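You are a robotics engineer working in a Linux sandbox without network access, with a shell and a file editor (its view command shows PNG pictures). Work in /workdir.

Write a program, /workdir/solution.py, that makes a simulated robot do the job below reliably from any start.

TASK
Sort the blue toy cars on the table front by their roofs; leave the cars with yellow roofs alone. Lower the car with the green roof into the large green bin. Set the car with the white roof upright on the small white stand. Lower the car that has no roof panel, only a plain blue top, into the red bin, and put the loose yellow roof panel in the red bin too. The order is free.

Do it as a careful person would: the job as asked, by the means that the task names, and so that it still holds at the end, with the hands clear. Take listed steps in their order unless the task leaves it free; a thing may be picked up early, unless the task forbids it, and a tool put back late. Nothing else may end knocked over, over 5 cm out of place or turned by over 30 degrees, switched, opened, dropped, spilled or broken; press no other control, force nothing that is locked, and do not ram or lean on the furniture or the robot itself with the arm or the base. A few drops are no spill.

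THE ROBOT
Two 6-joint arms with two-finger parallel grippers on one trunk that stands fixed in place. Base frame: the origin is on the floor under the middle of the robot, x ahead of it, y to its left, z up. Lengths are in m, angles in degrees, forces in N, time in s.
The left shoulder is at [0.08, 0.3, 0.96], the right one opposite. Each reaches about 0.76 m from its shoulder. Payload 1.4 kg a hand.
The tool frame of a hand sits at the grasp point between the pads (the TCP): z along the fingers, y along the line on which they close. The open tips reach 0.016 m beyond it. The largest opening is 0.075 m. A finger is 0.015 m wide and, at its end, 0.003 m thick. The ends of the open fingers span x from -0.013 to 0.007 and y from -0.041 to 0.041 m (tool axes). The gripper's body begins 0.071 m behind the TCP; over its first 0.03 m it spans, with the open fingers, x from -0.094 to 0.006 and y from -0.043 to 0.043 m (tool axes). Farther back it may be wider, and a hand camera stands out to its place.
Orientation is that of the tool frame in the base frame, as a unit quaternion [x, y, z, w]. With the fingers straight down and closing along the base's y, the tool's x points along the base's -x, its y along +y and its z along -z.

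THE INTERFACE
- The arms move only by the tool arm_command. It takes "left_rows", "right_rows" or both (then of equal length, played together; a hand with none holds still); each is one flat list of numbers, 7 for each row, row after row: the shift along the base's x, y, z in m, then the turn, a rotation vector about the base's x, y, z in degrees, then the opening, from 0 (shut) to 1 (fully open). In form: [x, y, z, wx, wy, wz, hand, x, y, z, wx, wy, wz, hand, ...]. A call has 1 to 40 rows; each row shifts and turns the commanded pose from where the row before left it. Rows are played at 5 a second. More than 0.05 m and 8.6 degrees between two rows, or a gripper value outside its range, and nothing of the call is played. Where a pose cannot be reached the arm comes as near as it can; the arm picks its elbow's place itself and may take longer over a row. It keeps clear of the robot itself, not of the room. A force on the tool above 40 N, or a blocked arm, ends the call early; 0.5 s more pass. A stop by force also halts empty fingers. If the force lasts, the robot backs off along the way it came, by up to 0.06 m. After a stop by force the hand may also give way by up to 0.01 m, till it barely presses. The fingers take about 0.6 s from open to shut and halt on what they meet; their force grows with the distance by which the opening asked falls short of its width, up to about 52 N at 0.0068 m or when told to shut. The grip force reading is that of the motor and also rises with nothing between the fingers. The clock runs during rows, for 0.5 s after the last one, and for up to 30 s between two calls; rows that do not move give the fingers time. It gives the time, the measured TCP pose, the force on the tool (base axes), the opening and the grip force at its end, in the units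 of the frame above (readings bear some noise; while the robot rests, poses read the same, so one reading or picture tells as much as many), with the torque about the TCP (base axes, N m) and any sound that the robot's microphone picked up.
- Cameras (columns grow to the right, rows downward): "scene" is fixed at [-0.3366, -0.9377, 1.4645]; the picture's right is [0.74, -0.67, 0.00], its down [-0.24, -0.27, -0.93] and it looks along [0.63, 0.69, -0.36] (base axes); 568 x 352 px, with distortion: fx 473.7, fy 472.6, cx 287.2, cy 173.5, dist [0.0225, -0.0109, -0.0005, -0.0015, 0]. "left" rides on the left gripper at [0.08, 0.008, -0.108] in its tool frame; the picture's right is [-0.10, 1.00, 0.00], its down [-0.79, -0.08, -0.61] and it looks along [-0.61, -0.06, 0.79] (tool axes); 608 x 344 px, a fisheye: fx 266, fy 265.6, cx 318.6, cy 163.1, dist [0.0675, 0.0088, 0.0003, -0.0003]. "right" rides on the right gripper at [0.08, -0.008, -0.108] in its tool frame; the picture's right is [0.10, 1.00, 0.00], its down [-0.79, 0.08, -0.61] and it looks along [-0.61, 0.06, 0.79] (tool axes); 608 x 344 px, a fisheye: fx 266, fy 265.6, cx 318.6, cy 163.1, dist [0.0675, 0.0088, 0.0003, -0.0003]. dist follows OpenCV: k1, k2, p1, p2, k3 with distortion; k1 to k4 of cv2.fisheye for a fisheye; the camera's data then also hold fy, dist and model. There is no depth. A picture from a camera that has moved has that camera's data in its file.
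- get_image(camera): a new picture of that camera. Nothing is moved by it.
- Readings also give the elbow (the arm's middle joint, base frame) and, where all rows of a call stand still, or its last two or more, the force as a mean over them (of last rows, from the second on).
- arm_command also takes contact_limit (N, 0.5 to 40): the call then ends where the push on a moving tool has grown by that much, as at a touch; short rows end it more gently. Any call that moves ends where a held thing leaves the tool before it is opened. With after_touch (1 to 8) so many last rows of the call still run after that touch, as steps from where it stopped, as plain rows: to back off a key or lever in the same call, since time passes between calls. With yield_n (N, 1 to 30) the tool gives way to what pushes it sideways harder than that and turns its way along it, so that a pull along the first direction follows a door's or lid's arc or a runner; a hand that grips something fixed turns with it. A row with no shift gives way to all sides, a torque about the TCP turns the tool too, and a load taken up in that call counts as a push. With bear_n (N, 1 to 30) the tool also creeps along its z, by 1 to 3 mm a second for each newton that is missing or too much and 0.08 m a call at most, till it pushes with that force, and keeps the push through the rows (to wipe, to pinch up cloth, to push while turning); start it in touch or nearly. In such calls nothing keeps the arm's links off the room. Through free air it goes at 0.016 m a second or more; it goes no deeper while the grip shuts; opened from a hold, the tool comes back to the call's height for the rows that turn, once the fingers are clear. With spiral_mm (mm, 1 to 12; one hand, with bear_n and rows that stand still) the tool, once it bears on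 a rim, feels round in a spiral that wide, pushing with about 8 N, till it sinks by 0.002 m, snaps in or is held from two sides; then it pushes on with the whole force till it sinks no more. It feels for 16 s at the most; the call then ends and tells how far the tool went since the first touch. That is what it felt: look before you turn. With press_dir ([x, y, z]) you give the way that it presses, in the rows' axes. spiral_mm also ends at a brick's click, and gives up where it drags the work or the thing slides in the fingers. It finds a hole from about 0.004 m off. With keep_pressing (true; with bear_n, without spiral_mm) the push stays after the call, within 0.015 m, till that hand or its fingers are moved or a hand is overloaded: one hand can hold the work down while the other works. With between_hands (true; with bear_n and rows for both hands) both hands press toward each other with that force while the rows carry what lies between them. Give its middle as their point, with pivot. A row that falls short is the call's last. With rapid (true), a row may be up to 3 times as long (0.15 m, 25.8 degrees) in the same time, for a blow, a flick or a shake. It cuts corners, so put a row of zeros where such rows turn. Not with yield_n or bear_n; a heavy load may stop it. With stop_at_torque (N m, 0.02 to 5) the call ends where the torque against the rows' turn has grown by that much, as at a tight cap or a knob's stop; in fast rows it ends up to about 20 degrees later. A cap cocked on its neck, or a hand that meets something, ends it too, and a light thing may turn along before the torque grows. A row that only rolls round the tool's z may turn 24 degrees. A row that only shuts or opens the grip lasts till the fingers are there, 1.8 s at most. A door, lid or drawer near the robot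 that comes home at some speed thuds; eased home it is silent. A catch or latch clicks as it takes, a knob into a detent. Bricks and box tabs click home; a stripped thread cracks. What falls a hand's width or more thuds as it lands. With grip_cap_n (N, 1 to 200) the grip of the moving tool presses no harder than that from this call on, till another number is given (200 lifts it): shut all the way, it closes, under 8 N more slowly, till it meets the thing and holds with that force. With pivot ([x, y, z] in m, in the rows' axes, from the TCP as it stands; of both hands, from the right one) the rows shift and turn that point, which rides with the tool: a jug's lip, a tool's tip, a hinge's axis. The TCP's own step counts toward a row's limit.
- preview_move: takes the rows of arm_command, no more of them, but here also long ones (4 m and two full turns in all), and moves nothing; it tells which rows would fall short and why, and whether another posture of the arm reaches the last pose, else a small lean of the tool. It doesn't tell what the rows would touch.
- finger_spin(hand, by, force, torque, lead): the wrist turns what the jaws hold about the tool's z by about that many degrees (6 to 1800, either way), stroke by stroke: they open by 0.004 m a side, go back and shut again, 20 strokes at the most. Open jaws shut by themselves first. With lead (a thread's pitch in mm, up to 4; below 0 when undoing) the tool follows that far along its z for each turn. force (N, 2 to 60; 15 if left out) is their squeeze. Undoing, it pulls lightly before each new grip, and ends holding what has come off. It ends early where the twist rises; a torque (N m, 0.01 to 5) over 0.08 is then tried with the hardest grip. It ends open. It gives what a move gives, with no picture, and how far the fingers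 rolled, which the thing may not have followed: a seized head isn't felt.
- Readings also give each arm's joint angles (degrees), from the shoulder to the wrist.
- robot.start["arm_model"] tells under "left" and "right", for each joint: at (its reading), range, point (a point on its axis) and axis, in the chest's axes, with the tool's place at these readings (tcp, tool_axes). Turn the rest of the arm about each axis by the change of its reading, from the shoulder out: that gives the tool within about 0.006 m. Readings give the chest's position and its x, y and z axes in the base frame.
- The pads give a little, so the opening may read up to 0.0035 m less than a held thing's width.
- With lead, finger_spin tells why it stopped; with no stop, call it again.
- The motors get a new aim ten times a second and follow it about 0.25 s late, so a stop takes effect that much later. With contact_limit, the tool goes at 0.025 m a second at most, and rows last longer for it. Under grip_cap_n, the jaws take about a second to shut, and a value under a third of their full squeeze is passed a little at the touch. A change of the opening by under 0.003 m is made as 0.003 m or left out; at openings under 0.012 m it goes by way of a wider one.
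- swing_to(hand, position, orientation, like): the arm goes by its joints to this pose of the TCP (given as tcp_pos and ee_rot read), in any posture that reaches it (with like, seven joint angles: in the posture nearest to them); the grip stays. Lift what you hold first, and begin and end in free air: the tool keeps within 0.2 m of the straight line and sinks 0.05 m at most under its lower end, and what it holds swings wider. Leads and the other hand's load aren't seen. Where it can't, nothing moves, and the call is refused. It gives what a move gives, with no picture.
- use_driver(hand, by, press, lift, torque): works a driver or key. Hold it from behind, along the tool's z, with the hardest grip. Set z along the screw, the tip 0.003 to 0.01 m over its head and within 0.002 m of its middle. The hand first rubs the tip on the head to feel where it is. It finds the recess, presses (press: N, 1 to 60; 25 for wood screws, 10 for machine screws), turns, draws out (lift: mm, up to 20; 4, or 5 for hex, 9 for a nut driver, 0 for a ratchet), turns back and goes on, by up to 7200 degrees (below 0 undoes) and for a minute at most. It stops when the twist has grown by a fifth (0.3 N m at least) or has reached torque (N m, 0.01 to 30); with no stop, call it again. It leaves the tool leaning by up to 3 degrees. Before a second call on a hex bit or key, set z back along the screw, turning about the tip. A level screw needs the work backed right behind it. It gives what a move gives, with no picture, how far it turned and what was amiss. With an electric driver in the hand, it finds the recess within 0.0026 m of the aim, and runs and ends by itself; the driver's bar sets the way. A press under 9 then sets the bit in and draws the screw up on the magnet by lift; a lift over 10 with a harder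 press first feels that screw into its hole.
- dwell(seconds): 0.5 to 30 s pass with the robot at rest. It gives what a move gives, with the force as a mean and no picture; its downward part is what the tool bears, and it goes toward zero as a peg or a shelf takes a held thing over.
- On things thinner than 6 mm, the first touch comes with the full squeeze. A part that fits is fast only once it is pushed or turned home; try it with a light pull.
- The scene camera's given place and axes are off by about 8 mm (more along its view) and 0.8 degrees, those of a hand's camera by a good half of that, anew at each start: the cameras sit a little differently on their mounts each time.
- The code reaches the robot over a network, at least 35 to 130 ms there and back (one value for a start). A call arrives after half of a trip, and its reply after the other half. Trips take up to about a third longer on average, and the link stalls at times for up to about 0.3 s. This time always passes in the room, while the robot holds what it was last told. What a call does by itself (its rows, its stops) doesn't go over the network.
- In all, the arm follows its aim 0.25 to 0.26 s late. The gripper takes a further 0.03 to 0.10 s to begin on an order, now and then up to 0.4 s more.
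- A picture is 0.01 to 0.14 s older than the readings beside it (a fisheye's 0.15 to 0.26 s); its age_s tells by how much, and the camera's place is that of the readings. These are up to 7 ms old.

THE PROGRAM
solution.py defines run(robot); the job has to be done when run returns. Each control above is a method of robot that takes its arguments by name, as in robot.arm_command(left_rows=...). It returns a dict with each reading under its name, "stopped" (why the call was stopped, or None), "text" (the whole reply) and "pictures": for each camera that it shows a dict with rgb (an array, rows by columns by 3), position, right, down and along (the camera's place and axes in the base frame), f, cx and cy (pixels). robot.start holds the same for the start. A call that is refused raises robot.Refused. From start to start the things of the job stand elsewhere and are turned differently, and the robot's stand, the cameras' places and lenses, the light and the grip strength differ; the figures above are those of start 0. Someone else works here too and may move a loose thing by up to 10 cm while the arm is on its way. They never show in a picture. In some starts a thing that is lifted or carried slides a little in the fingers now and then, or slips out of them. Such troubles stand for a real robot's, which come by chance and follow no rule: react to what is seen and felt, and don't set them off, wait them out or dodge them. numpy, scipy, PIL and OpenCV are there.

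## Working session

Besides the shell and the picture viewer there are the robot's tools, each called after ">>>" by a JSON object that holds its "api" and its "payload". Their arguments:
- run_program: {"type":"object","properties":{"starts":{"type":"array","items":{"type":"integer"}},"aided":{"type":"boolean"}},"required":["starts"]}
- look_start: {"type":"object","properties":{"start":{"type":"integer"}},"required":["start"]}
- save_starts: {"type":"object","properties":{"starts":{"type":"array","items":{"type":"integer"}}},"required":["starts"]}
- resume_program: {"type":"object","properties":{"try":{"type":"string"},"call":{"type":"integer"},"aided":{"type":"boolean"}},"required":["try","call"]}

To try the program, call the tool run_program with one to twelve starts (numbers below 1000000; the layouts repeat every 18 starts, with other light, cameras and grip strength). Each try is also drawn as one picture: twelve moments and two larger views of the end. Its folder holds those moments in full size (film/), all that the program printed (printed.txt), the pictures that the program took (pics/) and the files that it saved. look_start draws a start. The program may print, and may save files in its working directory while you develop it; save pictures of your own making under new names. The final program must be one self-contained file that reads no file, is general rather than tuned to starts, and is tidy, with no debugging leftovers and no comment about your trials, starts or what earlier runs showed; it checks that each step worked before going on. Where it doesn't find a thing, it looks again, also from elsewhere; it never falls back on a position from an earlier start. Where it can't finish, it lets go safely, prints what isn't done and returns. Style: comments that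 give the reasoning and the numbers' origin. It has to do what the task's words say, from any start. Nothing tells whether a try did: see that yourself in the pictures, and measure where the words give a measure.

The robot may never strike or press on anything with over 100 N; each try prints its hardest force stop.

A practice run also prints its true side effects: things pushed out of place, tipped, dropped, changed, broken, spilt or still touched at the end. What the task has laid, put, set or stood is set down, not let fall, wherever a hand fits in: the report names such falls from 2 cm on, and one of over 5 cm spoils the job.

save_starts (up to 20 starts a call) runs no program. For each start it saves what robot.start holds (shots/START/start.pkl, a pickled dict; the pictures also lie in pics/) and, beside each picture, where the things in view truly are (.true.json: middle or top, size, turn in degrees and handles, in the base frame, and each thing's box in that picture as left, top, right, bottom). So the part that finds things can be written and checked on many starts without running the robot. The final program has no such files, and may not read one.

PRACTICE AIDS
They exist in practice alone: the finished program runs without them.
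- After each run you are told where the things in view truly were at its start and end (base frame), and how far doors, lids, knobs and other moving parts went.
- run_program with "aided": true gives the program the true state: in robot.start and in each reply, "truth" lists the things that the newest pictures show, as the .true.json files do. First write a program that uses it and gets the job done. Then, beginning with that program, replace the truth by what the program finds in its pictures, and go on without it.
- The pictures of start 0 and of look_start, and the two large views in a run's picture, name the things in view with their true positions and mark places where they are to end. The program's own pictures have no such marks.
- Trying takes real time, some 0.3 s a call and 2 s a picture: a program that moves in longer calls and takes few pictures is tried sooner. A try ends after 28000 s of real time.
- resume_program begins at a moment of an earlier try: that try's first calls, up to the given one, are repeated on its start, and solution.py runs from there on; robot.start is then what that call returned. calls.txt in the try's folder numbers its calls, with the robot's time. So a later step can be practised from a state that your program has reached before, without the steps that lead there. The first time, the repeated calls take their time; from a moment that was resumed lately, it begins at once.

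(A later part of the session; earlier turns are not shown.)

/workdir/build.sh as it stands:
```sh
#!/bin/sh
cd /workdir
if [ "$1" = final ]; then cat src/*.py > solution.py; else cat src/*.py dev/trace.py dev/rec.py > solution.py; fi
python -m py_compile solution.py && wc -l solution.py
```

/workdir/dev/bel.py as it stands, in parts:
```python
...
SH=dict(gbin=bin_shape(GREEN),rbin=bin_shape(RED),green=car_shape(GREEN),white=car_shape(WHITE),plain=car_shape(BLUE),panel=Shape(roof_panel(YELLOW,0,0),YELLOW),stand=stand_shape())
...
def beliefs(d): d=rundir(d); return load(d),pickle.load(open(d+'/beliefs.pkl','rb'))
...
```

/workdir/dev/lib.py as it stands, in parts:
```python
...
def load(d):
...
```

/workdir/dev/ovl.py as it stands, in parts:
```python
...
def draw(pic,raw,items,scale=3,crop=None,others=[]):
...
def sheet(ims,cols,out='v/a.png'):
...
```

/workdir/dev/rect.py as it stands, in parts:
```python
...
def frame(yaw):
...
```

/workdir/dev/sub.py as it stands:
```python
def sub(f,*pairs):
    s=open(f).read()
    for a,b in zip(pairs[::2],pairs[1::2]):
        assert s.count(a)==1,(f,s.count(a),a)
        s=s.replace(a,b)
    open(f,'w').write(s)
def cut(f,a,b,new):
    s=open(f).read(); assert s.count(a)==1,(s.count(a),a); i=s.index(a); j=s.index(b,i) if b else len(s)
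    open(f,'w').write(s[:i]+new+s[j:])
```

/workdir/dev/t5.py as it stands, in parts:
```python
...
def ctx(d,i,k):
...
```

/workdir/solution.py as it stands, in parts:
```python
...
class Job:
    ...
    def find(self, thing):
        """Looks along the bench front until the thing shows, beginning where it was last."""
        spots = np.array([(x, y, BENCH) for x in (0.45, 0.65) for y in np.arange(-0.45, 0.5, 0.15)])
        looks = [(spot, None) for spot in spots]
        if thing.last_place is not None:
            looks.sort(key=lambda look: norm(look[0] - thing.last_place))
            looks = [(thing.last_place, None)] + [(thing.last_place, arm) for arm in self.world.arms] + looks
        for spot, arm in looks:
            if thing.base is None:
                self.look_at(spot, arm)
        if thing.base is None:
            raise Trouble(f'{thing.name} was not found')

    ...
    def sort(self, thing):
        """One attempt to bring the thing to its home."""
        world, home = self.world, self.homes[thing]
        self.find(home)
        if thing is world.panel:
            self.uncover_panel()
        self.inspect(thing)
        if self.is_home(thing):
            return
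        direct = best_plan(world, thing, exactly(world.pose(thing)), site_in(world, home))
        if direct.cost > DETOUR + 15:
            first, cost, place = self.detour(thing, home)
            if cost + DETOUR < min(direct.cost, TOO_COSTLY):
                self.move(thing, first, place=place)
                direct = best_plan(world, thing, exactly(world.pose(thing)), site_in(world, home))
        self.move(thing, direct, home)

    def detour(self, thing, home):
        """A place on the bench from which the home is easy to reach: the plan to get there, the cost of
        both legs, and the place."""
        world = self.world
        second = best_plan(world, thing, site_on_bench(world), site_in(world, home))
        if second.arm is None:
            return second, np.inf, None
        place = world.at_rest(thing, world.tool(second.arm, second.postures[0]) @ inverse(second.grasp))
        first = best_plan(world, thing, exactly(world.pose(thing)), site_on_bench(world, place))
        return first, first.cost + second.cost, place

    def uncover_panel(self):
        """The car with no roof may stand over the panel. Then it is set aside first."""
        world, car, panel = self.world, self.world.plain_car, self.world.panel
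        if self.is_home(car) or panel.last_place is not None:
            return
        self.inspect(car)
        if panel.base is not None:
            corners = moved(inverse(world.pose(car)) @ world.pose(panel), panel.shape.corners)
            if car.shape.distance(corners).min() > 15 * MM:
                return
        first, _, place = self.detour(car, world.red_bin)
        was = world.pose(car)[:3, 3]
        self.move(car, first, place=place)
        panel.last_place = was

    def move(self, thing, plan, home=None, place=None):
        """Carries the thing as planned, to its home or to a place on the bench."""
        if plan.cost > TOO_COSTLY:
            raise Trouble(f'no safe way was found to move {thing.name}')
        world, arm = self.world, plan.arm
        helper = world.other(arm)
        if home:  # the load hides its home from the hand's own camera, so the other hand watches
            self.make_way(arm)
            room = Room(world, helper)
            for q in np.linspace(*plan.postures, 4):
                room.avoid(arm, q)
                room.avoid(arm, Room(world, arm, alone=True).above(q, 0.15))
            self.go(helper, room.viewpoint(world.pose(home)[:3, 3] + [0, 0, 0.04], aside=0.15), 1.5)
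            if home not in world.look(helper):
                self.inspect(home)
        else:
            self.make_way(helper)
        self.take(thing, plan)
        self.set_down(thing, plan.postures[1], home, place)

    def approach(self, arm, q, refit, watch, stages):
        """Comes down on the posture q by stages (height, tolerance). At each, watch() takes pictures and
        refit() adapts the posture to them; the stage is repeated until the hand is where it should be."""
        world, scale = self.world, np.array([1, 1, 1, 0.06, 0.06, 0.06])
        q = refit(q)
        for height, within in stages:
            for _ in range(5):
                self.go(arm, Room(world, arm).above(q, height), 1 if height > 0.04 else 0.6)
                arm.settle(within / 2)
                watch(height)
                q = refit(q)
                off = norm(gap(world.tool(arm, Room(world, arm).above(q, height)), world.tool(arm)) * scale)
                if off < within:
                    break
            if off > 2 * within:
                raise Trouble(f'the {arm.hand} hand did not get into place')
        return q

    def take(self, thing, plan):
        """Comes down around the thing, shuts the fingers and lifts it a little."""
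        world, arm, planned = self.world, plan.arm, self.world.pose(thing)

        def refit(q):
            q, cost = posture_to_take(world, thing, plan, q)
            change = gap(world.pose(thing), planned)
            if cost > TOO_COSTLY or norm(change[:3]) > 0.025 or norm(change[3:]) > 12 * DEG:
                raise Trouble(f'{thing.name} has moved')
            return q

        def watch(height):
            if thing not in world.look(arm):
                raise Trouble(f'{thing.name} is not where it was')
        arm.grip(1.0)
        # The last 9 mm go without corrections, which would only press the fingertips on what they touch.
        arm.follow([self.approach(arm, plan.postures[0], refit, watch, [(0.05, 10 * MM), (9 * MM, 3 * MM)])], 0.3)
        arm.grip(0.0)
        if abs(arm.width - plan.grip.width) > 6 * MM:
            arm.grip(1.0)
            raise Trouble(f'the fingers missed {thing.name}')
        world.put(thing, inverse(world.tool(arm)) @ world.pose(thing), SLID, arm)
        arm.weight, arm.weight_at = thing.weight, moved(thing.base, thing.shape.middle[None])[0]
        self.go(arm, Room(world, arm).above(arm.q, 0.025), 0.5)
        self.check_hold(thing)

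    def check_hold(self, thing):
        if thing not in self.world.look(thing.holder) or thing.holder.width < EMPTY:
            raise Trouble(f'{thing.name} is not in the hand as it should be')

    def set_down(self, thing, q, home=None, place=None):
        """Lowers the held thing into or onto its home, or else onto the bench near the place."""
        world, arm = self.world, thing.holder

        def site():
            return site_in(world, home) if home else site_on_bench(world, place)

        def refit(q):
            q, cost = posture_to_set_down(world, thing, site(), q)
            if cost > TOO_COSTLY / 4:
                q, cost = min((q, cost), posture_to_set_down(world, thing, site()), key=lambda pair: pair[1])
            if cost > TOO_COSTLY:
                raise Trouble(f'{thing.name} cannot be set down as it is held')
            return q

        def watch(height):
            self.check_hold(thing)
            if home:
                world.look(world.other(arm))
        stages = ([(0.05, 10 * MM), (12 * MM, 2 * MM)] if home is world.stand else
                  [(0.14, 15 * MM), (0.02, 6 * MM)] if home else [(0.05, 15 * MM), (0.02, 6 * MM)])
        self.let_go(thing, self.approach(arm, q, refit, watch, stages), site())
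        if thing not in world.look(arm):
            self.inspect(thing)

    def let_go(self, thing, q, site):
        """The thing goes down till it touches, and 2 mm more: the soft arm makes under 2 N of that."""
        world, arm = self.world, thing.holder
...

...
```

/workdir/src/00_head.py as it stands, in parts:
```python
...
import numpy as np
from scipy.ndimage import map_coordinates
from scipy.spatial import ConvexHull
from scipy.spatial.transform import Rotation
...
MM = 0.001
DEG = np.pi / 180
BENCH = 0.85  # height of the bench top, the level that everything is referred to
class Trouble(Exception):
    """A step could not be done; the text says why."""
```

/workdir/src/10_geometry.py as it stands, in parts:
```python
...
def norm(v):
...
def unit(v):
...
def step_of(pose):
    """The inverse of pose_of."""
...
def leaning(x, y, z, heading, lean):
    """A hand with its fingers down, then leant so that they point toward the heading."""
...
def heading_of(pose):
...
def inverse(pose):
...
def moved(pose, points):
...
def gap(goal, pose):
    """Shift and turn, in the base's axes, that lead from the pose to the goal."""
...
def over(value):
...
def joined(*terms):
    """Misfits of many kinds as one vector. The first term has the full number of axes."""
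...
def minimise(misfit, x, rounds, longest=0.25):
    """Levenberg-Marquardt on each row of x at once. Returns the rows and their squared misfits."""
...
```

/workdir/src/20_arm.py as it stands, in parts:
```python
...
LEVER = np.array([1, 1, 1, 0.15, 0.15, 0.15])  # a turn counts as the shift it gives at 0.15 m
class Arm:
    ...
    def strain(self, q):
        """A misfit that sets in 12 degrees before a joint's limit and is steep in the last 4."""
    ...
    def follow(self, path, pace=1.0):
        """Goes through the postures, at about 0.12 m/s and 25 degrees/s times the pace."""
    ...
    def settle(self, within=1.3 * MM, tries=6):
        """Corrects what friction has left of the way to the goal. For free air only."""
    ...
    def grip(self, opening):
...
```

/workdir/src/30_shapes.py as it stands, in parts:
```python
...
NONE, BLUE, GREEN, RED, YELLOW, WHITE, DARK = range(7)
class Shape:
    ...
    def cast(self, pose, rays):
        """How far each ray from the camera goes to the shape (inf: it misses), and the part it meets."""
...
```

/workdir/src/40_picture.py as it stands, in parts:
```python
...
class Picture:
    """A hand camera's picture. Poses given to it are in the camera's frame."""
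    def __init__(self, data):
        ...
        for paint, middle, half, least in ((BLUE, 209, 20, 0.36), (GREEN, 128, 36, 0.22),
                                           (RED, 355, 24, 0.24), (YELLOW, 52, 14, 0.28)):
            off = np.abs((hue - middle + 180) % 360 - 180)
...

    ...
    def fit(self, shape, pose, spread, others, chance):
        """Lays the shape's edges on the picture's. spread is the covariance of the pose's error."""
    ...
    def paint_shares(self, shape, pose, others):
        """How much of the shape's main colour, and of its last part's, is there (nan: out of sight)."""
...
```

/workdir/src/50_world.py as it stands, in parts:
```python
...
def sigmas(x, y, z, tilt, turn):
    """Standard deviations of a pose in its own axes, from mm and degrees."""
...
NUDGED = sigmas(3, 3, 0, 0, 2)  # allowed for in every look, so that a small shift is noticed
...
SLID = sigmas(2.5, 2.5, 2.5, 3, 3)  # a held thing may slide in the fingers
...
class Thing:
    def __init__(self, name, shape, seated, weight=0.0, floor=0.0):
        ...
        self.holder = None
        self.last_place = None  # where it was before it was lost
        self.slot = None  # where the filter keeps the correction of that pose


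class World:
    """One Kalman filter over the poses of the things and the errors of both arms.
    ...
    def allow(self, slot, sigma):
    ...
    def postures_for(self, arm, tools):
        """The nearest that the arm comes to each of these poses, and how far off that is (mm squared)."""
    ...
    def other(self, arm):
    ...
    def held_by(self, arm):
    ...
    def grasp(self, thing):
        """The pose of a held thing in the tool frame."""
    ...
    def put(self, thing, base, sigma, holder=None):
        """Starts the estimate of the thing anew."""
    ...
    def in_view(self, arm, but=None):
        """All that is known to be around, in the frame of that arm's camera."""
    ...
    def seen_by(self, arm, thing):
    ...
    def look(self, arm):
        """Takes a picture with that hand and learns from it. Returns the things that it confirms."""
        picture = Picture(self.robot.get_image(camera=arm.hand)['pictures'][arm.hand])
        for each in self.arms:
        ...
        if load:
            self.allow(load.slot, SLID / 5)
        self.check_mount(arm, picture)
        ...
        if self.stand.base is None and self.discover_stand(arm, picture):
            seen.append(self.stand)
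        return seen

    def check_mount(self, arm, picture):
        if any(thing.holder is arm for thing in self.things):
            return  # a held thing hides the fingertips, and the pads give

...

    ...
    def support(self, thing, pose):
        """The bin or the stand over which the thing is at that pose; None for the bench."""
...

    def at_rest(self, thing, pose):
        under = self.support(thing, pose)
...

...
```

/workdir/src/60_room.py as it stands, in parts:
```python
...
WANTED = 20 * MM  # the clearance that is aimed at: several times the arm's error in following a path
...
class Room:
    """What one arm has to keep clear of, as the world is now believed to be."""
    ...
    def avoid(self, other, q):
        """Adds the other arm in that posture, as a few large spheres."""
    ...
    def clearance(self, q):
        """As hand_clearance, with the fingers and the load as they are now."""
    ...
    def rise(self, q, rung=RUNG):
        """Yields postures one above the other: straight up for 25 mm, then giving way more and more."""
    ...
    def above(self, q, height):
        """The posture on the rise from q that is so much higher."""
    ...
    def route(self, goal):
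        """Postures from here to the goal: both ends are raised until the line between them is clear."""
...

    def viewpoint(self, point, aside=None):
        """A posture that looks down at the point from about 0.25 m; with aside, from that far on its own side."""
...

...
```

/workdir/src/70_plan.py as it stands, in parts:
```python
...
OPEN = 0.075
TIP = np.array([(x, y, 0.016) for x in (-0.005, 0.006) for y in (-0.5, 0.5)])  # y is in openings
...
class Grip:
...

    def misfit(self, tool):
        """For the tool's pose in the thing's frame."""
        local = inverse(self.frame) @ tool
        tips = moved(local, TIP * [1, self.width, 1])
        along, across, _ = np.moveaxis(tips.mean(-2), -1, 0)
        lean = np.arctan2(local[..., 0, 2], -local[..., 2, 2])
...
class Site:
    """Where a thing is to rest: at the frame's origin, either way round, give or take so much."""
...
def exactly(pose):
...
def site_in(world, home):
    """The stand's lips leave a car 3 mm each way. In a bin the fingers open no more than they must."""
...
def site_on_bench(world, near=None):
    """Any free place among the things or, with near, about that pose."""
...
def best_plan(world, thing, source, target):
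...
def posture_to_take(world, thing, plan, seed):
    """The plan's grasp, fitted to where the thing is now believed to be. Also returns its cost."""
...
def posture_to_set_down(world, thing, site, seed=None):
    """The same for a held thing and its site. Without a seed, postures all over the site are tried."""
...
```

```bash
cd /workdir && grep -n -B8 -A3 "TROUBLE" runs/015_start7/trace.txt | cut -c1-110; grep -B8 -A3 "TROUBLE" runs/015_start9/trace.txt | cut -c1-110
cat > dev/moves.py <<'E'
import sys; sys.path.insert(0,'/workdir/dev')
from bel import *
# true and believed places of one thing over the looks: moves.py run thing a b
log,B=beliefs(sys.argv[1]); k=sys.argv[2]
for i in range(int(sys.argv[3]),min(len(B),int(sys.argv[4])+1)):
    n,hand,things,cam,tools,seen,widths=B[i]
    if k not in things: print(i,'unknown'); continue
    P=things[k][0]; c=moved(P,SH[k].middle[None])[0]
    T=[t for t in (log[n][2].get('truth') or []) if t['name']=={'gbin':'good parts bin','rbin':'reject bin','stand':'car stand','panel':'car roof'}.get(k,'toy car')]
    t=min(T,key=lambda t:norm(np.array(t.get('centre',t.get('top')))-c)) if T else None
    print(i,hand[0],k in seen,things[k][1],(c/MM).round(),'hd %.0f tilt %.0f'%(heading_of(P)/DEG,np.arccos(P[2,2])/DEG),'true',t and (np.array(t.get('centre',t.get('top')))/MM,t.get('yaw',90)-90,t.get('tilt')))
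E
python dev/moves.py 015_start7 plain 36 58
```

```text
49-  look#38 call 101 r tcp [ 0.383 -0.062  1.007] w 67.7 gbin plain green
50-plan plain left cost 14 width 52 lean 20  -> 
51-  look#39 call 103 r tcp [ 0.211 -0.013  1.092] w 67.7 gbin plain green
52-  look#40 call 106 l tcp [0.434 0.472 1.008] w 55.8 panel
53-  look#41 call 108 l tcp [0.444 0.439 1.004] w 55.8 stand panel
54-  look#42 call 110 l tcp [0.442 0.44  1.006] w 55.8 stand panel
55-  look#43 call 113 r tcp [0.434 0.28  1.004] w 67.7 rbin
56-TAKE plain
57:TROUBLE the car with no roof panel has moved
58-  look#44 call 116 r tcp [ 0.382 -0.061  1.005] w 67.7 gbin plain green
59-plan plain left cost 13 width 52 lean 19  -> 
60-  look#45 call 118 r tcp [ 0.21  -0.008  1.186] w 67.7 gbin
61-  look#46 call 121 l tcp [0.436 0.471 1.01 ] w 74.8 panel
62-  look#47 call 123 l tcp [0.443 0.442 1.005] w 74.8 stand panel
63-  look#48 call 125 l tcp [0.441 0.442 1.005] w 74.8 stand panel
64-  look#49 call 128 r tcp [0.426 0.279 1.002] w 67.7 rbin
65-TAKE plain
66:TROUBLE the car with no roof panel has moved
67-  look#50 call 131 r tcp [ 0.383 -0.06   1.005] w 67.7 gbin plain green
68-plan plain left cost 14 width 52 lean 18  -> 
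69-  look#51 call 133 r tcp [ 0.212 -0.01   1.152] w 67.7 gbin plain green
TAKE plain
  look#41 call 107 l tcp [ 0.429 -0.064  0.964] w 74.7 gbin plain stand
  look#42 call 113 l tcp [ 0.429 -0.062  0.926] w 74.7 gbin plain stand
  look#43 call 117 l tcp [ 0.43  -0.062  0.943] w 50.4 gbin plain stand
SET_DOWN plain
  look#44 call 119 l tcp [0.475 0.372 1.075] w 50.4 rbin plain
  look#45 call 120 r tcp [ 0.272 -0.301  1.131] w 67.9 gbin green stand
  look#46 call 123 l tcp [0.474 0.364 0.953] w 50.4 rbin
TROUBLE the car with no roof panel is not in the hand as it should be
  look#47 call 127 l tcp [0.458 0.066 0.947] w 50.4 plain stand gbin
  look#48 call 130 l tcp [0.457 0.065 0.919] w 50.4 plain stand gbin
  look#49 call 134 l tcp [0.386 0.101 1.008] w 75.0 rbin gbin plain stand
36 l False None [461. -22. 883.] hd -2 tilt 1 true (array([461., -21., 885.]), -2.0, 0)
37 l False None [461. -22. 883.] hd -2 tilt 1 true (array([461., -21., 885.]), -2.0, 0)
38 r True None [461. -22. 883.] hd -2 tilt 1 true (array([461., -21., 885.]), -2.0, 0)
39 r True None [461. -22. 883.] hd -2 tilt 1 true (array([461., -21., 885.]), -2.0, 0)
40 l False None [461. -22. 883.] hd -2 tilt 1 true (array([461., -21., 885.]), -2.0, 0)
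41 l False None [461. -22. 883.] hd -2 tilt 1 true (array([461., -21., 885.]), -2.0, 0)
42 l False None [461. -22. 883.] hd -2 tilt 1 true (array([461., -21., 885.]), -2.0, 0)
43 r False None [461. -22. 883.] hd -2 tilt 1 true (array([461., -21., 885.]), -2.0, 0)
44 r True None [461. -22. 883.] hd -2 tilt 1 true (array([461., -21., 885.]), -2.0, 0)
45 r False None [461. -22. 883.] hd -2 tilt 1 true (array([461., -21., 885.]), -2.0, 0)
46 l False None [461. -22. 883.] hd -2 tilt 1 true (array([461., -21., 885.]), -2.0, 0)
47 l False None [460. -22. 883.] hd -2 tilt 1 true (array([461., -21., 885.]), -2.0, 0)
48 l False None [460. -22. 883.] hd -2 tilt 1 true (array([461., -21., 885.]), -2.0, 0)
49 r False None [460. -22. 883.] hd -2 tilt 1 true (array([461., -21., 885.]), -2.0, 0)
50 r True None [460. -22. 883.] hd -2 tilt 1 true (array([461., -21., 885.]), -2.0, 0)
51 r True None [461. -22. 883.] hd -2 tilt 1 true (array([461., -21., 885.]), -2.0, 0)
52 l False None [461. -22. 883.] hd -2 tilt 1 true (array([461., -21., 885.]), -2.0, 0)
53 l True None [461. -22. 883.] hd -2 tilt 1 true (array([461., -21., 885.]), -2.0, 0)
54 l True None [461. -22. 883.] hd -2 tilt 1 true (array([461., -21., 885.]), -2.0, 0)
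55 l True left [460. -23. 909.] hd -2 tilt 0 true (array([461., -22., 910.]), -2.0, 0)
56 l True left [ 517.  486. 1045.] hd -10 tilt 23 true (array([ 518.,  486., 1045.]), -7.0, 23)
57 r False left [ 517.  486. 1045.] hd -10 tilt 23 true (array([ 518.,  486., 1045.]), -7.0, 23)
58 l True left [516. 479. 924.] hd -17 tilt 10 true (array([516., 480., 924.]), -16.0, 10)
```

```bash
cd /workdir && python dev/moves.py 015_start7 rbin 34 54; python dev/bel.py 3 0.75 015_start7:39,40,41,43,45,46
```

```text
34 l True None [528. 476. 913.] hd 173 tilt 0 true (array([527., 476., 912.]), -187.0, 0)
35 r True None [528. 476. 913.] hd 173 tilt 0 true (array([527., 476., 912.]), -187.0, 0)
36 l False None [528. 476. 913.] hd 173 tilt 0 true (array([527., 476., 912.]), -187.0, 0)
37 l True None [527. 475. 912.] hd 173 tilt 0 true (array([527., 477., 912.]), -187.0, 0)
38 r False None [527. 475. 912.] hd 173 tilt 0 true (array([527., 477., 912.]), -187.0, 0)
39 r False None [527. 475. 912.] hd 173 tilt 0 true (array([527., 477., 912.]), -187.0, 0)
40 l False None [527. 475. 912.] hd 173 tilt 0 true (array([527., 477., 912.]), -187.0, 0)
41 unknown
42 unknown
43 r True None [525. 478. 912.] hd 173 tilt 0 true (array([527., 477., 912.]), -187.0, 0)
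44 r False None [525. 479. 912.] hd 173 tilt 0 true (array([527., 477., 912.]), -187.0, 0)
45 r False None [525. 479. 912.] hd 173 tilt 0 true (array([527., 477., 912.]), -187.0, 0)
46 l False None [525. 479. 912.] hd 173 tilt 0 true (array([527., 477., 912.]), -187.0, 0)
47 unknown
48 unknown
49 r True None [526. 479. 912.] hd 173 tilt 0 true (array([527., 477., 912.]), -187.0, 0)
50 r False None [525. 479. 912.] hd 173 tilt 0 true (array([527., 477., 912.]), -187.0, 0)
51 r False None [526. 479. 912.] hd 173 tilt 0 true (array([527., 477., 912.]), -187.0, 0)
52 l True None [528. 476. 912.] hd 173 tilt 0 true (array([527., 477., 912.]), -187.0, 0)
53 l True None [528. 476. 912.] hd 173 tilt 0 true (array([527., 477., 912.]), -187.0, 0)
54 l False None [528. 476. 912.] hd 173 tilt 0 true (array([527., 477., 912.]), -187.0, 0)
```

View /workdir/v/a.png

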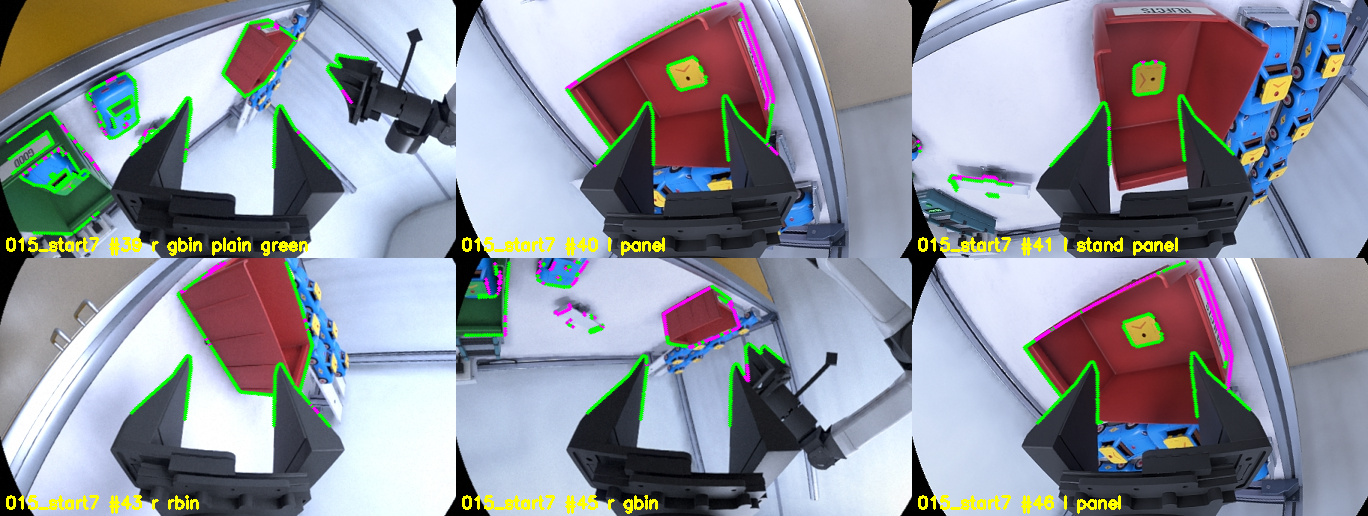

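```bash
cd /workdir && cat > dev/t6.py <<'E'
import sys; sys.path.insert(0,'/workdir/dev')
from t5 import *
ims=[]
for d,i,k in (('015_start7',40,'rbin'),('015_start7',46,'rbin'),('015_start7',36,'rbin'),('015_start7',54,'rbin'),('015_start4',54,'gbin'),('015_start4',55,'gbin')):
    pic,P,oth,T,w=ctx(d,i,k); f=pic.fit(SH[k],P,np.diag(sigmas(5,5,4,1,2)**2),oth,rng)
    print(d,i,'%.2f'%f.agreement,f.points,(step_of(inverse(P)@f.pose)/sigmas(1,1,1,1,1)).round(1),pic.paint_shares(SH[k],f.pose,oth))
    log,B=beliefs(d); n,hand=B[i][:2]
    ims.append(draw(pic,log[n][2]['pictures'][hand]['rgb'],[(SH[k],f.pose)],1.1,others=oth))
sheet(ims,2)
E
export OMP_NUM_THREADS=1; python dev/t6.py
```

```text
015_start7 40 0.55 82 [-0.1 -1.  -0.8 -0.1  0.3  0.4] [np.float64(0.9553376906318083), np.float64(0.7307692307692307)]
015_start7 46 0.53 78 [-2.4  2.8  0.6 -0.  -0.4 -0.1] [np.float64(0.9555555555555556), np.float64(0.5)]Traceback (most recent call last):
  File "/workdir/dev/t6.py", line 6, in <module>
    print(d,i,'%.2f'%f.agreement,f.points,(step_of(inverse(P)@f.pose)/sigmas(1,1,1,1,1)).round(1),pic.paint_shares(SH[k],f.pose,oth))
                     ^^^^^^^^^^^
AttributeError: 'NoneType' object has no attribute 'agreement'
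```

View /workdir/v/a.png

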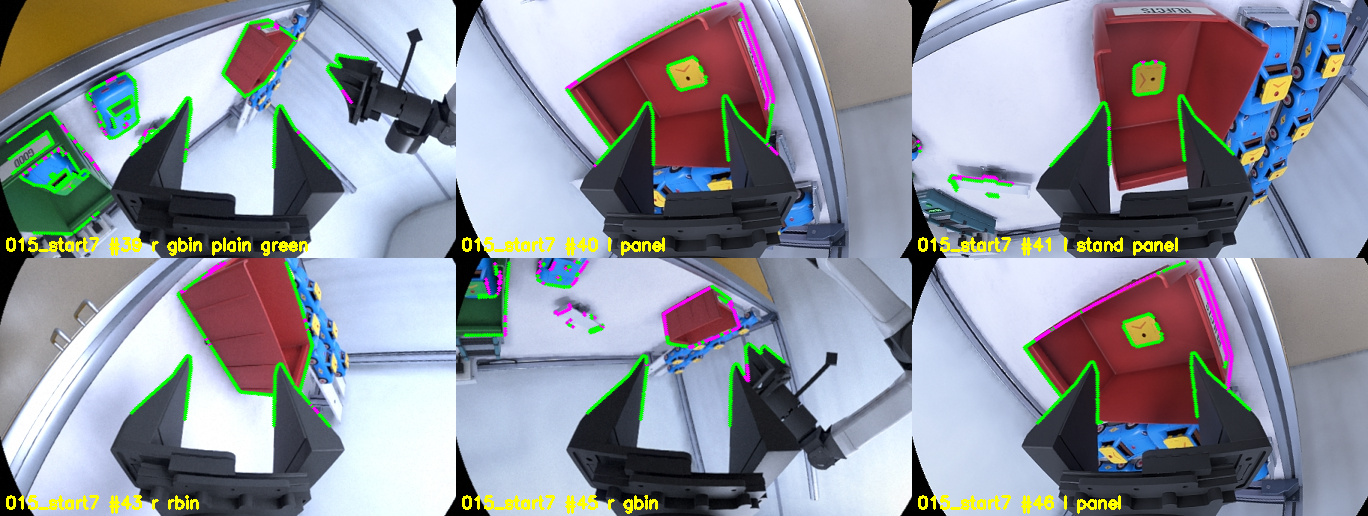

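```bash
cd /workdir && export OMP_NUM_THREADS=1; python dev/crop.py rbin 2 1.8 700 560 015_start7:46,34 015_start1:58,76
```

```text
(no output)
```

View /workdir/v/a.png

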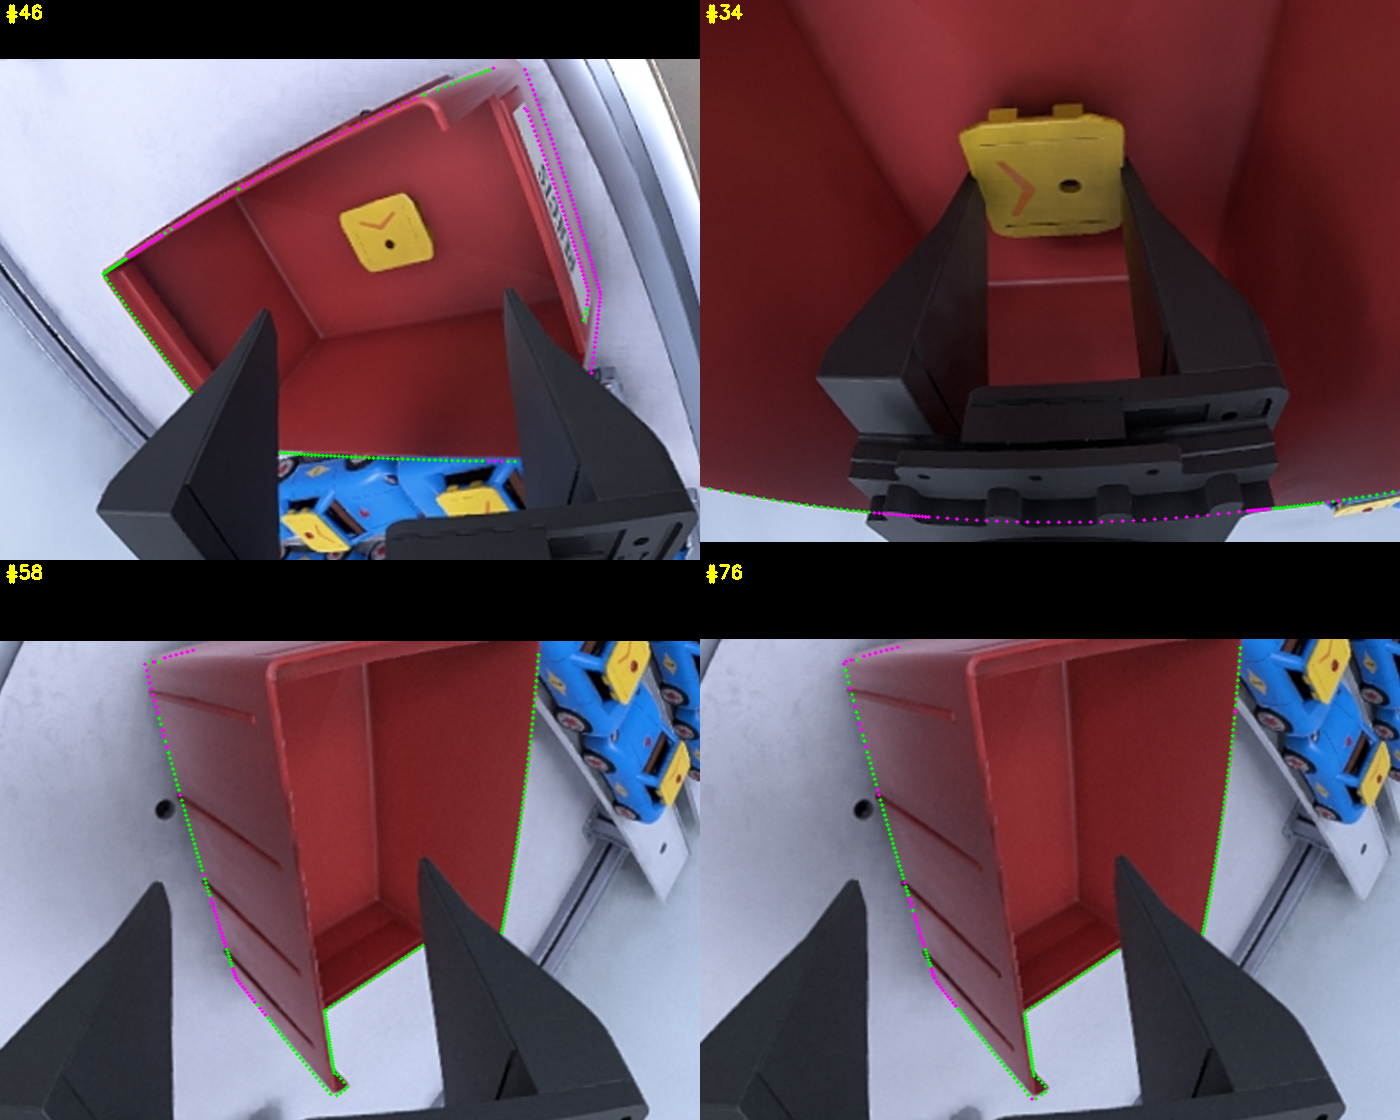

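```bash
cd /workdir && cp -r src /tmp/src_bak1 && cat > /tmp/ed.py <<'E'
import sys; sys.path.insert(0,'/workdir/dev')
from sub import *
sub('src/00_head.py','from scipy.ndimage import map_coordinates\n','')
sub('src/40_picture.py','(YELLOW, 52, 14, 0.28)','(YELLOW, 48, 18, 0.28)')
sub('src/50_world.py',
"""        self.last_place = None  # where it was before it was lost
""","""        self.last_place = None  # where it was before it was lost
        self.taken = None  # its pose and the arm's posture when it was last picked up
""",
"""        picture = Picture(self.robot.get_image""","""        picture = arm.picture = Picture(self.robot.get_image""",
"self.allow(load.slot, SLID / 5)","self.allow(load.slot, SLID / 2.5)",
"""    def check_mount(self, arm, picture):
""",'''    def colour_is_there(self, arm, thing):
        """A weaker check than a fit of the edges, which fails on walls that mirror the light."""
        pose = self.seen_by(arm, thing)(self.state)
        return arm.picture.paint_shares(thing.shape, pose, self.in_view(arm, thing))[0] > 0.85

    def shows_inside(self, arm, home, thing):
        """Whether the thing's colour covers a quarter of its footprint in that bin, however it may lie."""
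        picture, camera, shape = arm.picture, self.camera(arm), thing.shape
        rays = picture.rays(np.argwhere(picture.paint == shape.colour)[:, ::-1])
        ways = rays @ camera[:3, :3].T
        reach = (BENCH + home.floor + shape.middle[2] - camera[2, 3]) / np.minimum(ways[:, 2], -1e-3)
        points = moved(inverse(self.pose(home)), camera[:3, 3] + reach[:, None] * ways)
        inside = (np.abs(points[:, :2]) < home.shape.high[:2]).all(1)
        inside &= home.shape.cast(self.seen_by(arm, home)(self.state), rays)[0] > reach - 10 * MM
        return ((reach[inside] / picture.focal[0]) ** 2).sum() > np.prod((shape.high - shape.low)[:2]) / 4

    def check_mount(self, arm, picture):
''')
cut('src/60_room.py','    def viewpoint(',None,'''    def viewpoint(self, point, distance, aside=-1.0):
        """A posture that looks down at the point from about that distance, past the walls of the bins.
        The hand stays at least so far aside of the point, toward its own side."""
        side = np.sign(self.arm.points[0, 1])
        ahead = unit(np.array([0, -0.22, 1]))  # the fingers hide the lower half of the picture
        bins = [(shape, back) for shape, back in self.obstacles if shape.colour in (GREEN, RED)]

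        def misfit(q):
            tool = self.world.tool(self.arm, q)
            camera = tool @ self.arm.mount
            ray = point - camera[..., :3, 3]
            sight = point - unit(ray)[..., None, :] * np.arange(0.06, 0.2, 0.03)[:, None]
            return joined((unit(ray) - camera[..., :3, :3] @ ahead) / (5 * DEG), (norm(ray) - distance) / 0.04,
                          (unit(ray)[..., 2] + 0.85) / 0.12, over(aside - side * (tool[..., 1, 3] - point[1])) / 0.01,
                          over(0.22 - tool[..., 0, 3]) / 0.01, over(BENCH + 0.16 - tool[..., 2, 3]) / 0.01,
                          over(2.5 * WANTED - self.clearance(q)) / 0.008,
                          *[over(0.045 - shape.distance(moved(back, sight))) / 0.02 for shape, back in bins],
                          self.arm.strain(q), (q - self.arm.rest) / (50 * DEG))
        heading = np.arctan2(*(point - self.arm.points[0])[1::-1]) + np.arange(-60, 61, 30) * DEG
        near = leaning(point[0] - 0.08 * np.cos(heading), point[1] - 0.08 * np.sin(heading), BENCH + 0.2, heading, 20 * DEG)
        postures, costs = minimise(misfit, np.vstack([self.world.postures_for(self.arm, near)[0], self.arm.rest]), 25)
        return postures[costs.argmin()]
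''')
E
python /tmp/ed.py && cat > src/80_job.py <<'E'


# ---------------------------------------------------------------- the job

# The first looks of each hand: distance from its shoulder, height over the bench, heading (outward), lean.
SURVEY = [(0.22, 0.28, 20, 24), (0.26, 0.29, -15, 30), (0.36, 0.27, -45, 33), (0.48, 0.22, -28, 43)]
TOO_COSTLY = 400  # a plan of this cost grazes something or drops its load by more than 4 cm
DETOUR = 30  # the cost that is put on setting a thing down on the way
EMPTY = 0.02  # fingers that are nearer than this hold nothing: the narrowest grip is 45 mm
ATTEMPTS = 7  # for each thing


class Job:
    def __init__(self, robot):
        world = self.world = World(robot)
        # The panel goes in before the car, which would leave it no room on the bin's floor.
        self.homes = {world.green_car: world.green_bin, world.panel: world.red_bin,
                      world.plain_car: world.red_bin, world.white_car: world.stand}
        self.done = set()

    def go(self, arm, q, pace=1.0):
        arm.follow(Room(self.world, arm).route(q), pace)

    def make_way(self, arm):
        if np.abs(arm.q - arm.rest).max() > 3 * DEG:
            self.go(arm, arm.rest, 1.5)

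    def survey(self):
        world = self.world
        for arm in world.arms:  # a hand may begin low among the things, so it first goes straight up
            arm.follow([q for q in Room(world, arm).rise(arm.q) if world.tool(arm, q)[2, 3] < BENCH + 0.2]
                       + [arm.rest])
        for arm in world.arms:
            side = np.sign(arm.points[0, 1])
            for reach, height, heading, lean in SURVEY:
                heading *= side * DEG
                x, y = arm.points[0, :2] + reach * np.array([np.cos(heading), np.sin(heading)])
                arm.follow(world.postures_for(arm, leaning(x, y, BENCH + height, heading, lean * DEG)[None])[0], 1.5)
                world.look(arm)
            arm.follow([arm.rest], 1.5)

    def nearer_arm(self, point):
        return self.world.arms[int(point[1] < 0)]

    def look_at(self, point, distance, arm):
        self.make_way(self.world.other(arm))
        self.go(arm, Room(self.world, arm).viewpoint(point, distance), 1.5)
        return self.world.look(arm)

    def find(self, thing):
        """Looks along the bench front until the thing shows, beginning where it was last.
        Returns the arm that saw it."""
        spots = np.array([(x, y, BENCH) for x in (0.45, 0.65) for y in np.arange(-0.45, 0.5, 0.15)])
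        looks = [(spot, 0.28, self.nearer_arm(spot)) for spot in spots]
        if thing.last_place is not None:
            spot, arm = thing.last_place, self.nearer_arm(thing.last_place)
            looks.sort(key=lambda look: norm(look[0] - spot))
            looks = [(spot, 0.3, arm), (spot, 0.3, self.world.other(arm))] + looks
        for look in looks:
            if thing in self.look_at(*look):
                return look[2]
        raise Trouble(f'{thing.name} was not found')

    def lose(self, thing):
        thing.last_place = np.append(self.world.pose(thing)[:2, 3], BENCH)
        thing.base = thing.holder = None

    def inspect(self, thing):
        """A close look, so that what follows rests on where the thing is now. Returns the arm that took it."""
        world = self.world
        if thing.base is not None:
            is_bin = thing in (world.green_bin, world.red_bin)
            for distance in (0.34, 0.42) if is_bin else (0.25, 0.32):
                point = world.pose(thing)[:3, 3]
                arm = self.nearer_arm(point)
                if thing in self.look_at(point, distance, arm) or is_bin and world.colour_is_there(arm, thing):
                    return arm
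            self.lose(thing)
        return self.find(thing)

    def check(self, thing):
        """Looks at the thing's home and, unless it shows there, at the thing. Tells whether it is at home."""
        world, home = self.world, self.homes[thing]
        arm = None if home is world.stand and world.lies_at(thing, home) else self.inspect(home)
        if home is not world.stand and (thing.base is None or world.lies_at(thing, home)):
            if world.shows_inside(arm, home, thing):
                return True
        if thing is world.panel:
            self.uncover_panel()
        self.inspect(thing)
        if home is not world.stand:
            return world.lies_at(thing, home)
        seat = inverse(site_in(world, home).frame) @ world.pose(thing)
        return norm(seat[:3, 3]) < 12 * MM and abs(seat[1, 0]) < 8 * DEG and norm(seat[:2, 2]) < 6 * DEG

    def sort(self, thing):
        """One attempt to bring the thing to its home."""
        world, home = self.world, self.homes[thing]
        direct = best_plan(world, thing, exactly(world.pose(thing)), site_in(world, home))
        if direct.cost > DETOUR + 15:
            first, cost, place = self.detour(thing, home)
            if cost + DETOUR < min(direct.cost, TOO_COSTLY):
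                self.move(thing, first, place=place)
                direct = best_plan(world, thing, exactly(world.pose(thing)), site_in(world, home))
        self.move(thing, direct, home)

    def detour(self, thing, home):
        """A place on the bench from which the home is easy to reach: the plan to get there, the cost of
        both legs, and the place."""
        world = self.world
        second = best_plan(world, thing, site_on_bench(world), site_in(world, home))
        if second.arm is None:
            return second, np.inf, None
        place = world.at_rest(thing, world.tool(second.arm, second.postures[0]) @ inverse(second.grasp))
        first = best_plan(world, thing, exactly(world.pose(thing)), site_on_bench(world, place))
        return first, first.cost + second.cost, place

    def uncover_panel(self):
        """The car with no roof may stand over the panel. Then it is set aside first."""
        world, car, panel = self.world, self.world.plain_car, self.world.panel
        if car in self.done or panel.last_place is not None or panel.taken:
            return
        self.inspect(car)
        if panel.base is not None:
            corners = moved(inverse(world.pose(car)) @ world.pose(panel), panel.shape.corners)
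            if car.shape.distance(corners).min() > 15 * MM:
                return
        first, _, place = self.detour(car, world.red_bin)
        was = world.pose(car)[:3, 3]
        self.move(car, first, place=place)
        panel.last_place = was

    def move(self, thing, plan, home=None, place=None):
        """Carries the thing as planned, to its home or to a place on the bench."""
        if plan.cost > TOO_COSTLY:
            raise Trouble(f'no safe way was found to move {thing.name}')
        world, arm = self.world, plan.arm
        helper = world.other(arm)
        if home is world.stand:  # the car hides the stand from its own hand's camera, so the other hand watches
            self.make_way(arm)
            room = Room(world, helper)
            for q in np.linspace(*plan.postures, 4):
                room.avoid(arm, q)
                room.avoid(arm, Room(world, arm, alone=True).above(q, 0.15))
            self.go(helper, room.viewpoint(world.pose(home)[:3, 3] + [0, 0, 0.04], 0.25, aside=0.15), 1.5)
            world.look(helper)
        else:
            self.make_way(helper)
        self.take(thing, plan)
        self.set_down(thing, plan.postures[1], home, place)

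    def approach(self, arm, q, refit, watch, stages):
        """Comes down on the posture q by stages (height, tolerance). At each, watch() takes pictures and
        refit() adapts the posture to them; the stage is repeated until the hand is where it should be."""
        world, scale = self.world, np.array([1, 1, 1, 0.06, 0.06, 0.06])
        q = refit(q)
        for height, within in stages:
            for _ in range(5):
                self.go(arm, Room(world, arm).above(q, height), 1 if height > 0.04 else 0.6)
                arm.settle(within / 2)
                watch(height)
                q = refit(q)
                off = norm(gap(world.tool(arm, Room(world, arm).above(q, height)), world.tool(arm)) * scale)
                if off < within:
                    break
            if off > 2 * within:
                raise Trouble(f'the {arm.hand} hand did not get into place')
        return q

    def take(self, thing, plan):
        """Comes down around the thing, shuts the fingers and lifts it a little."""
        world, arm, planned = self.world, plan.arm, self.world.pose(thing)

        def refit(q):
            q, cost = posture_to_take(world, thing, plan, q)
            change = gap(world.pose(thing), planned)
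            if cost > TOO_COSTLY or norm(change[:3]) > 0.025 or norm(change[3:]) > 12 * DEG:
                raise Trouble(f'{thing.name} has moved')
            return q

        def watch(height):
            if thing not in world.look(arm):
                raise Trouble(f'{thing.name} is not where it was')
        arm.grip(1.0)
        # The last 9 mm go without corrections, which would only press the fingertips on what they touch.
        arm.follow([self.approach(arm, plan.postures[0], refit, watch, [(0.05, 10 * MM), (9 * MM, 3 * MM)])], 0.3)
        arm.grip(0.0)
        if abs(arm.width - plan.grip.width) > 6 * MM:
            arm.grip(1.0)
            raise Trouble(f'the fingers missed {thing.name}')
        thing.taken = world.pose(thing), arm.q
        world.put(thing, inverse(world.tool(arm)) @ world.pose(thing), SLID, arm)
        arm.weight, arm.weight_at = thing.weight, moved(thing.base, thing.shape.middle[None])[0]
        self.go(arm, Room(world, arm).above(arm.q, 0.025), 0.5)
        self.check_hold(thing)
        if plan.grip.tips(inverse(world.grasp(thing)))[:, 2].min() > 7 * MM:
            raise Trouble(f'the fingers have too little of {thing.name}')

    def check_hold(self, thing, in_sight=True):
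        seen = thing in self.world.look(thing.holder)
        if thing.holder.width < EMPTY or in_sight and not seen:
            raise Trouble(f'{thing.name} is not in the hand as it should be')

    def set_down(self, thing, q, home=None, place=None):
        """Lowers the held thing into or onto its home, or else onto the bench near the place."""
        world, arm = self.world, thing.holder
        into_bin = home in (world.green_bin, world.red_bin)

        def site():
            return site_in(world, home) if home else site_on_bench(world, place)

        def refit(q):
            q, cost = posture_to_set_down(world, thing, site(), q)
            if cost > TOO_COSTLY / 4:
                q, cost = min((q, cost), posture_to_set_down(world, thing, site()), key=lambda pair: pair[1])
            if cost > TOO_COSTLY:
                raise Trouble(f'{thing.name} cannot be set down as it is held')
            return q

        def watch(height):
            within_walls = into_bin and height < 0.1  # they may stand between the camera and the fingers
            self.check_hold(thing, in_sight=not within_walls)
            if into_bin and not within_walls and home not in arm.seen and not world.colour_is_there(arm, home):
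                raise Trouble(f'{home.name} is not where it was')
            if home is world.stand:
                world.look(world.other(arm))
        stages = ([(0.14, 15 * MM), (0.02, 6 * MM)] if into_bin else
                  [(0.05, 10 * MM), (12 * MM, 2 * MM)] if home else [(0.05, 15 * MM), (0.02, 6 * MM)])
        self.let_go(thing, self.approach(arm, q, refit, watch, stages), site())
        if thing not in world.look(arm) and not home:
            self.inspect(thing)

    def let_go(self, thing, q, site):
        """The thing goes down till it touches, and 2 mm more: the soft arm makes under 2 N of that."""
        world, arm = self.world, thing.holder
        tool = world.tool(arm, q)
        lowest = moved(tool @ world.grasp(thing), thing.shape.corners)[:, 2].min() - thing.shape.low[2]
        tool[2, 3] -= lowest - site.frame[2, 3] + 2 * MM
        down = minimise(lambda x: joined(gap(tool, world.tool(arm, x)) * LEVER / MM, (x - q) / DEG), [q], 4)[0][0]
        arm.follow([down], 0.3)
        arm.weight = 0.0  # the support bears it now; else the arm would spring up as the fingers open
        arm.follow([down])
        world.look(arm)
        arm.grip(min(1.0, (arm.width + site.opening) / OPEN))
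        world.put(thing, world.at_rest(thing, world.pose(thing)), thing.seated + 1.5 * NUDGED)
        self.go(arm, Room(world, arm, but=thing).above(arm.q, 0.04), 0.5)

    def free_hands(self):
        """After trouble: notes what has slipped out, and puts what is still held back where it came from."""
        world = self.world
        for arm in world.arms:
            thing = world.held_by(arm)
            if thing:
                arm.grip(0.0)  # a stop halts the fingers; shutting them anew tells whether they still hold it
            if thing and arm.width < EMPTY:
                arm.weight = 0.0
                self.lose(thing)
                arm.follow([Room(world, arm).above(arm.q, 0.06)], 0.5)
                arm.grip(1.0)
            elif thing:
                self.make_way(world.other(arm))
                pose, q = thing.taken
                site = Site(pose, 6, 8, 1.5, 0.5)
                for _ in range(2):
                    q = posture_to_set_down(world, thing, site, q)[0]
                    self.go(arm, Room(world, arm).above(q, 0.025), 0.7)
                    arm.settle()
                    world.look(arm)
                self.let_go(thing, posture_to_set_down(world, thing, site, q)[0], site)

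    def attempt(self, thing):
        for left in reversed(range(ATTEMPTS + 1)):
            try:
                self.free_hands()
                if self.check(thing):
                    self.done.add(thing)
                    return
                if left:
                    self.sort(thing)
            except Trouble as trouble:
                print(trouble)

    def finish(self):
        for _ in range(3):
            try:
                self.free_hands()
                for arm in self.world.arms:
                    self.make_way(arm)
                break
            except Trouble as trouble:
                print(trouble)
        for thing, home in self.homes.items():
            print('Done:' if thing in self.done else 'NOT done:', thing.name, 'to', home.name)

    def run(self):
        self.survey()
        for thing in self.homes:
            self.attempt(thing)
        self.finish()


def run(robot):
    Job(robot).run()
E
cat > /tmp/ed.py <<'E'
import sys; sys.path.insert(0,'/workdir/dev')
from sub import *
sub('src/50_world.py',"""            seen.append(self.stand)
        return seen
""","""            seen.append(self.stand)
        arm.seen = seen
        return seen
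""",
"""    def at_rest(self""","""    def lies_at(self, thing, home):
        return thing.base is not None and self.support(thing, self.pose(thing)) is home

    def at_rest(self""")
sub('src/70_plan.py','''    def misfit(self, tool):
        """For the tool's pose in the thing's frame."""
        local = inverse(self.frame) @ tool
        tips = moved(local, TIP * [1, self.width, 1])
''','''    def tips(self, tool):
        """The corners of the fingertips in this frame, from the tool's pose in the thing's frame."""
        return moved(inverse(self.frame) @ tool, TIP * [1, self.width, 1])

    def misfit(self, tool):
        local, tips = inverse(self.frame) @ tool, self.tips(tool)
''')
E
python /tmp/ed.py && ./build.sh
```

```text
1676 solution.py
```

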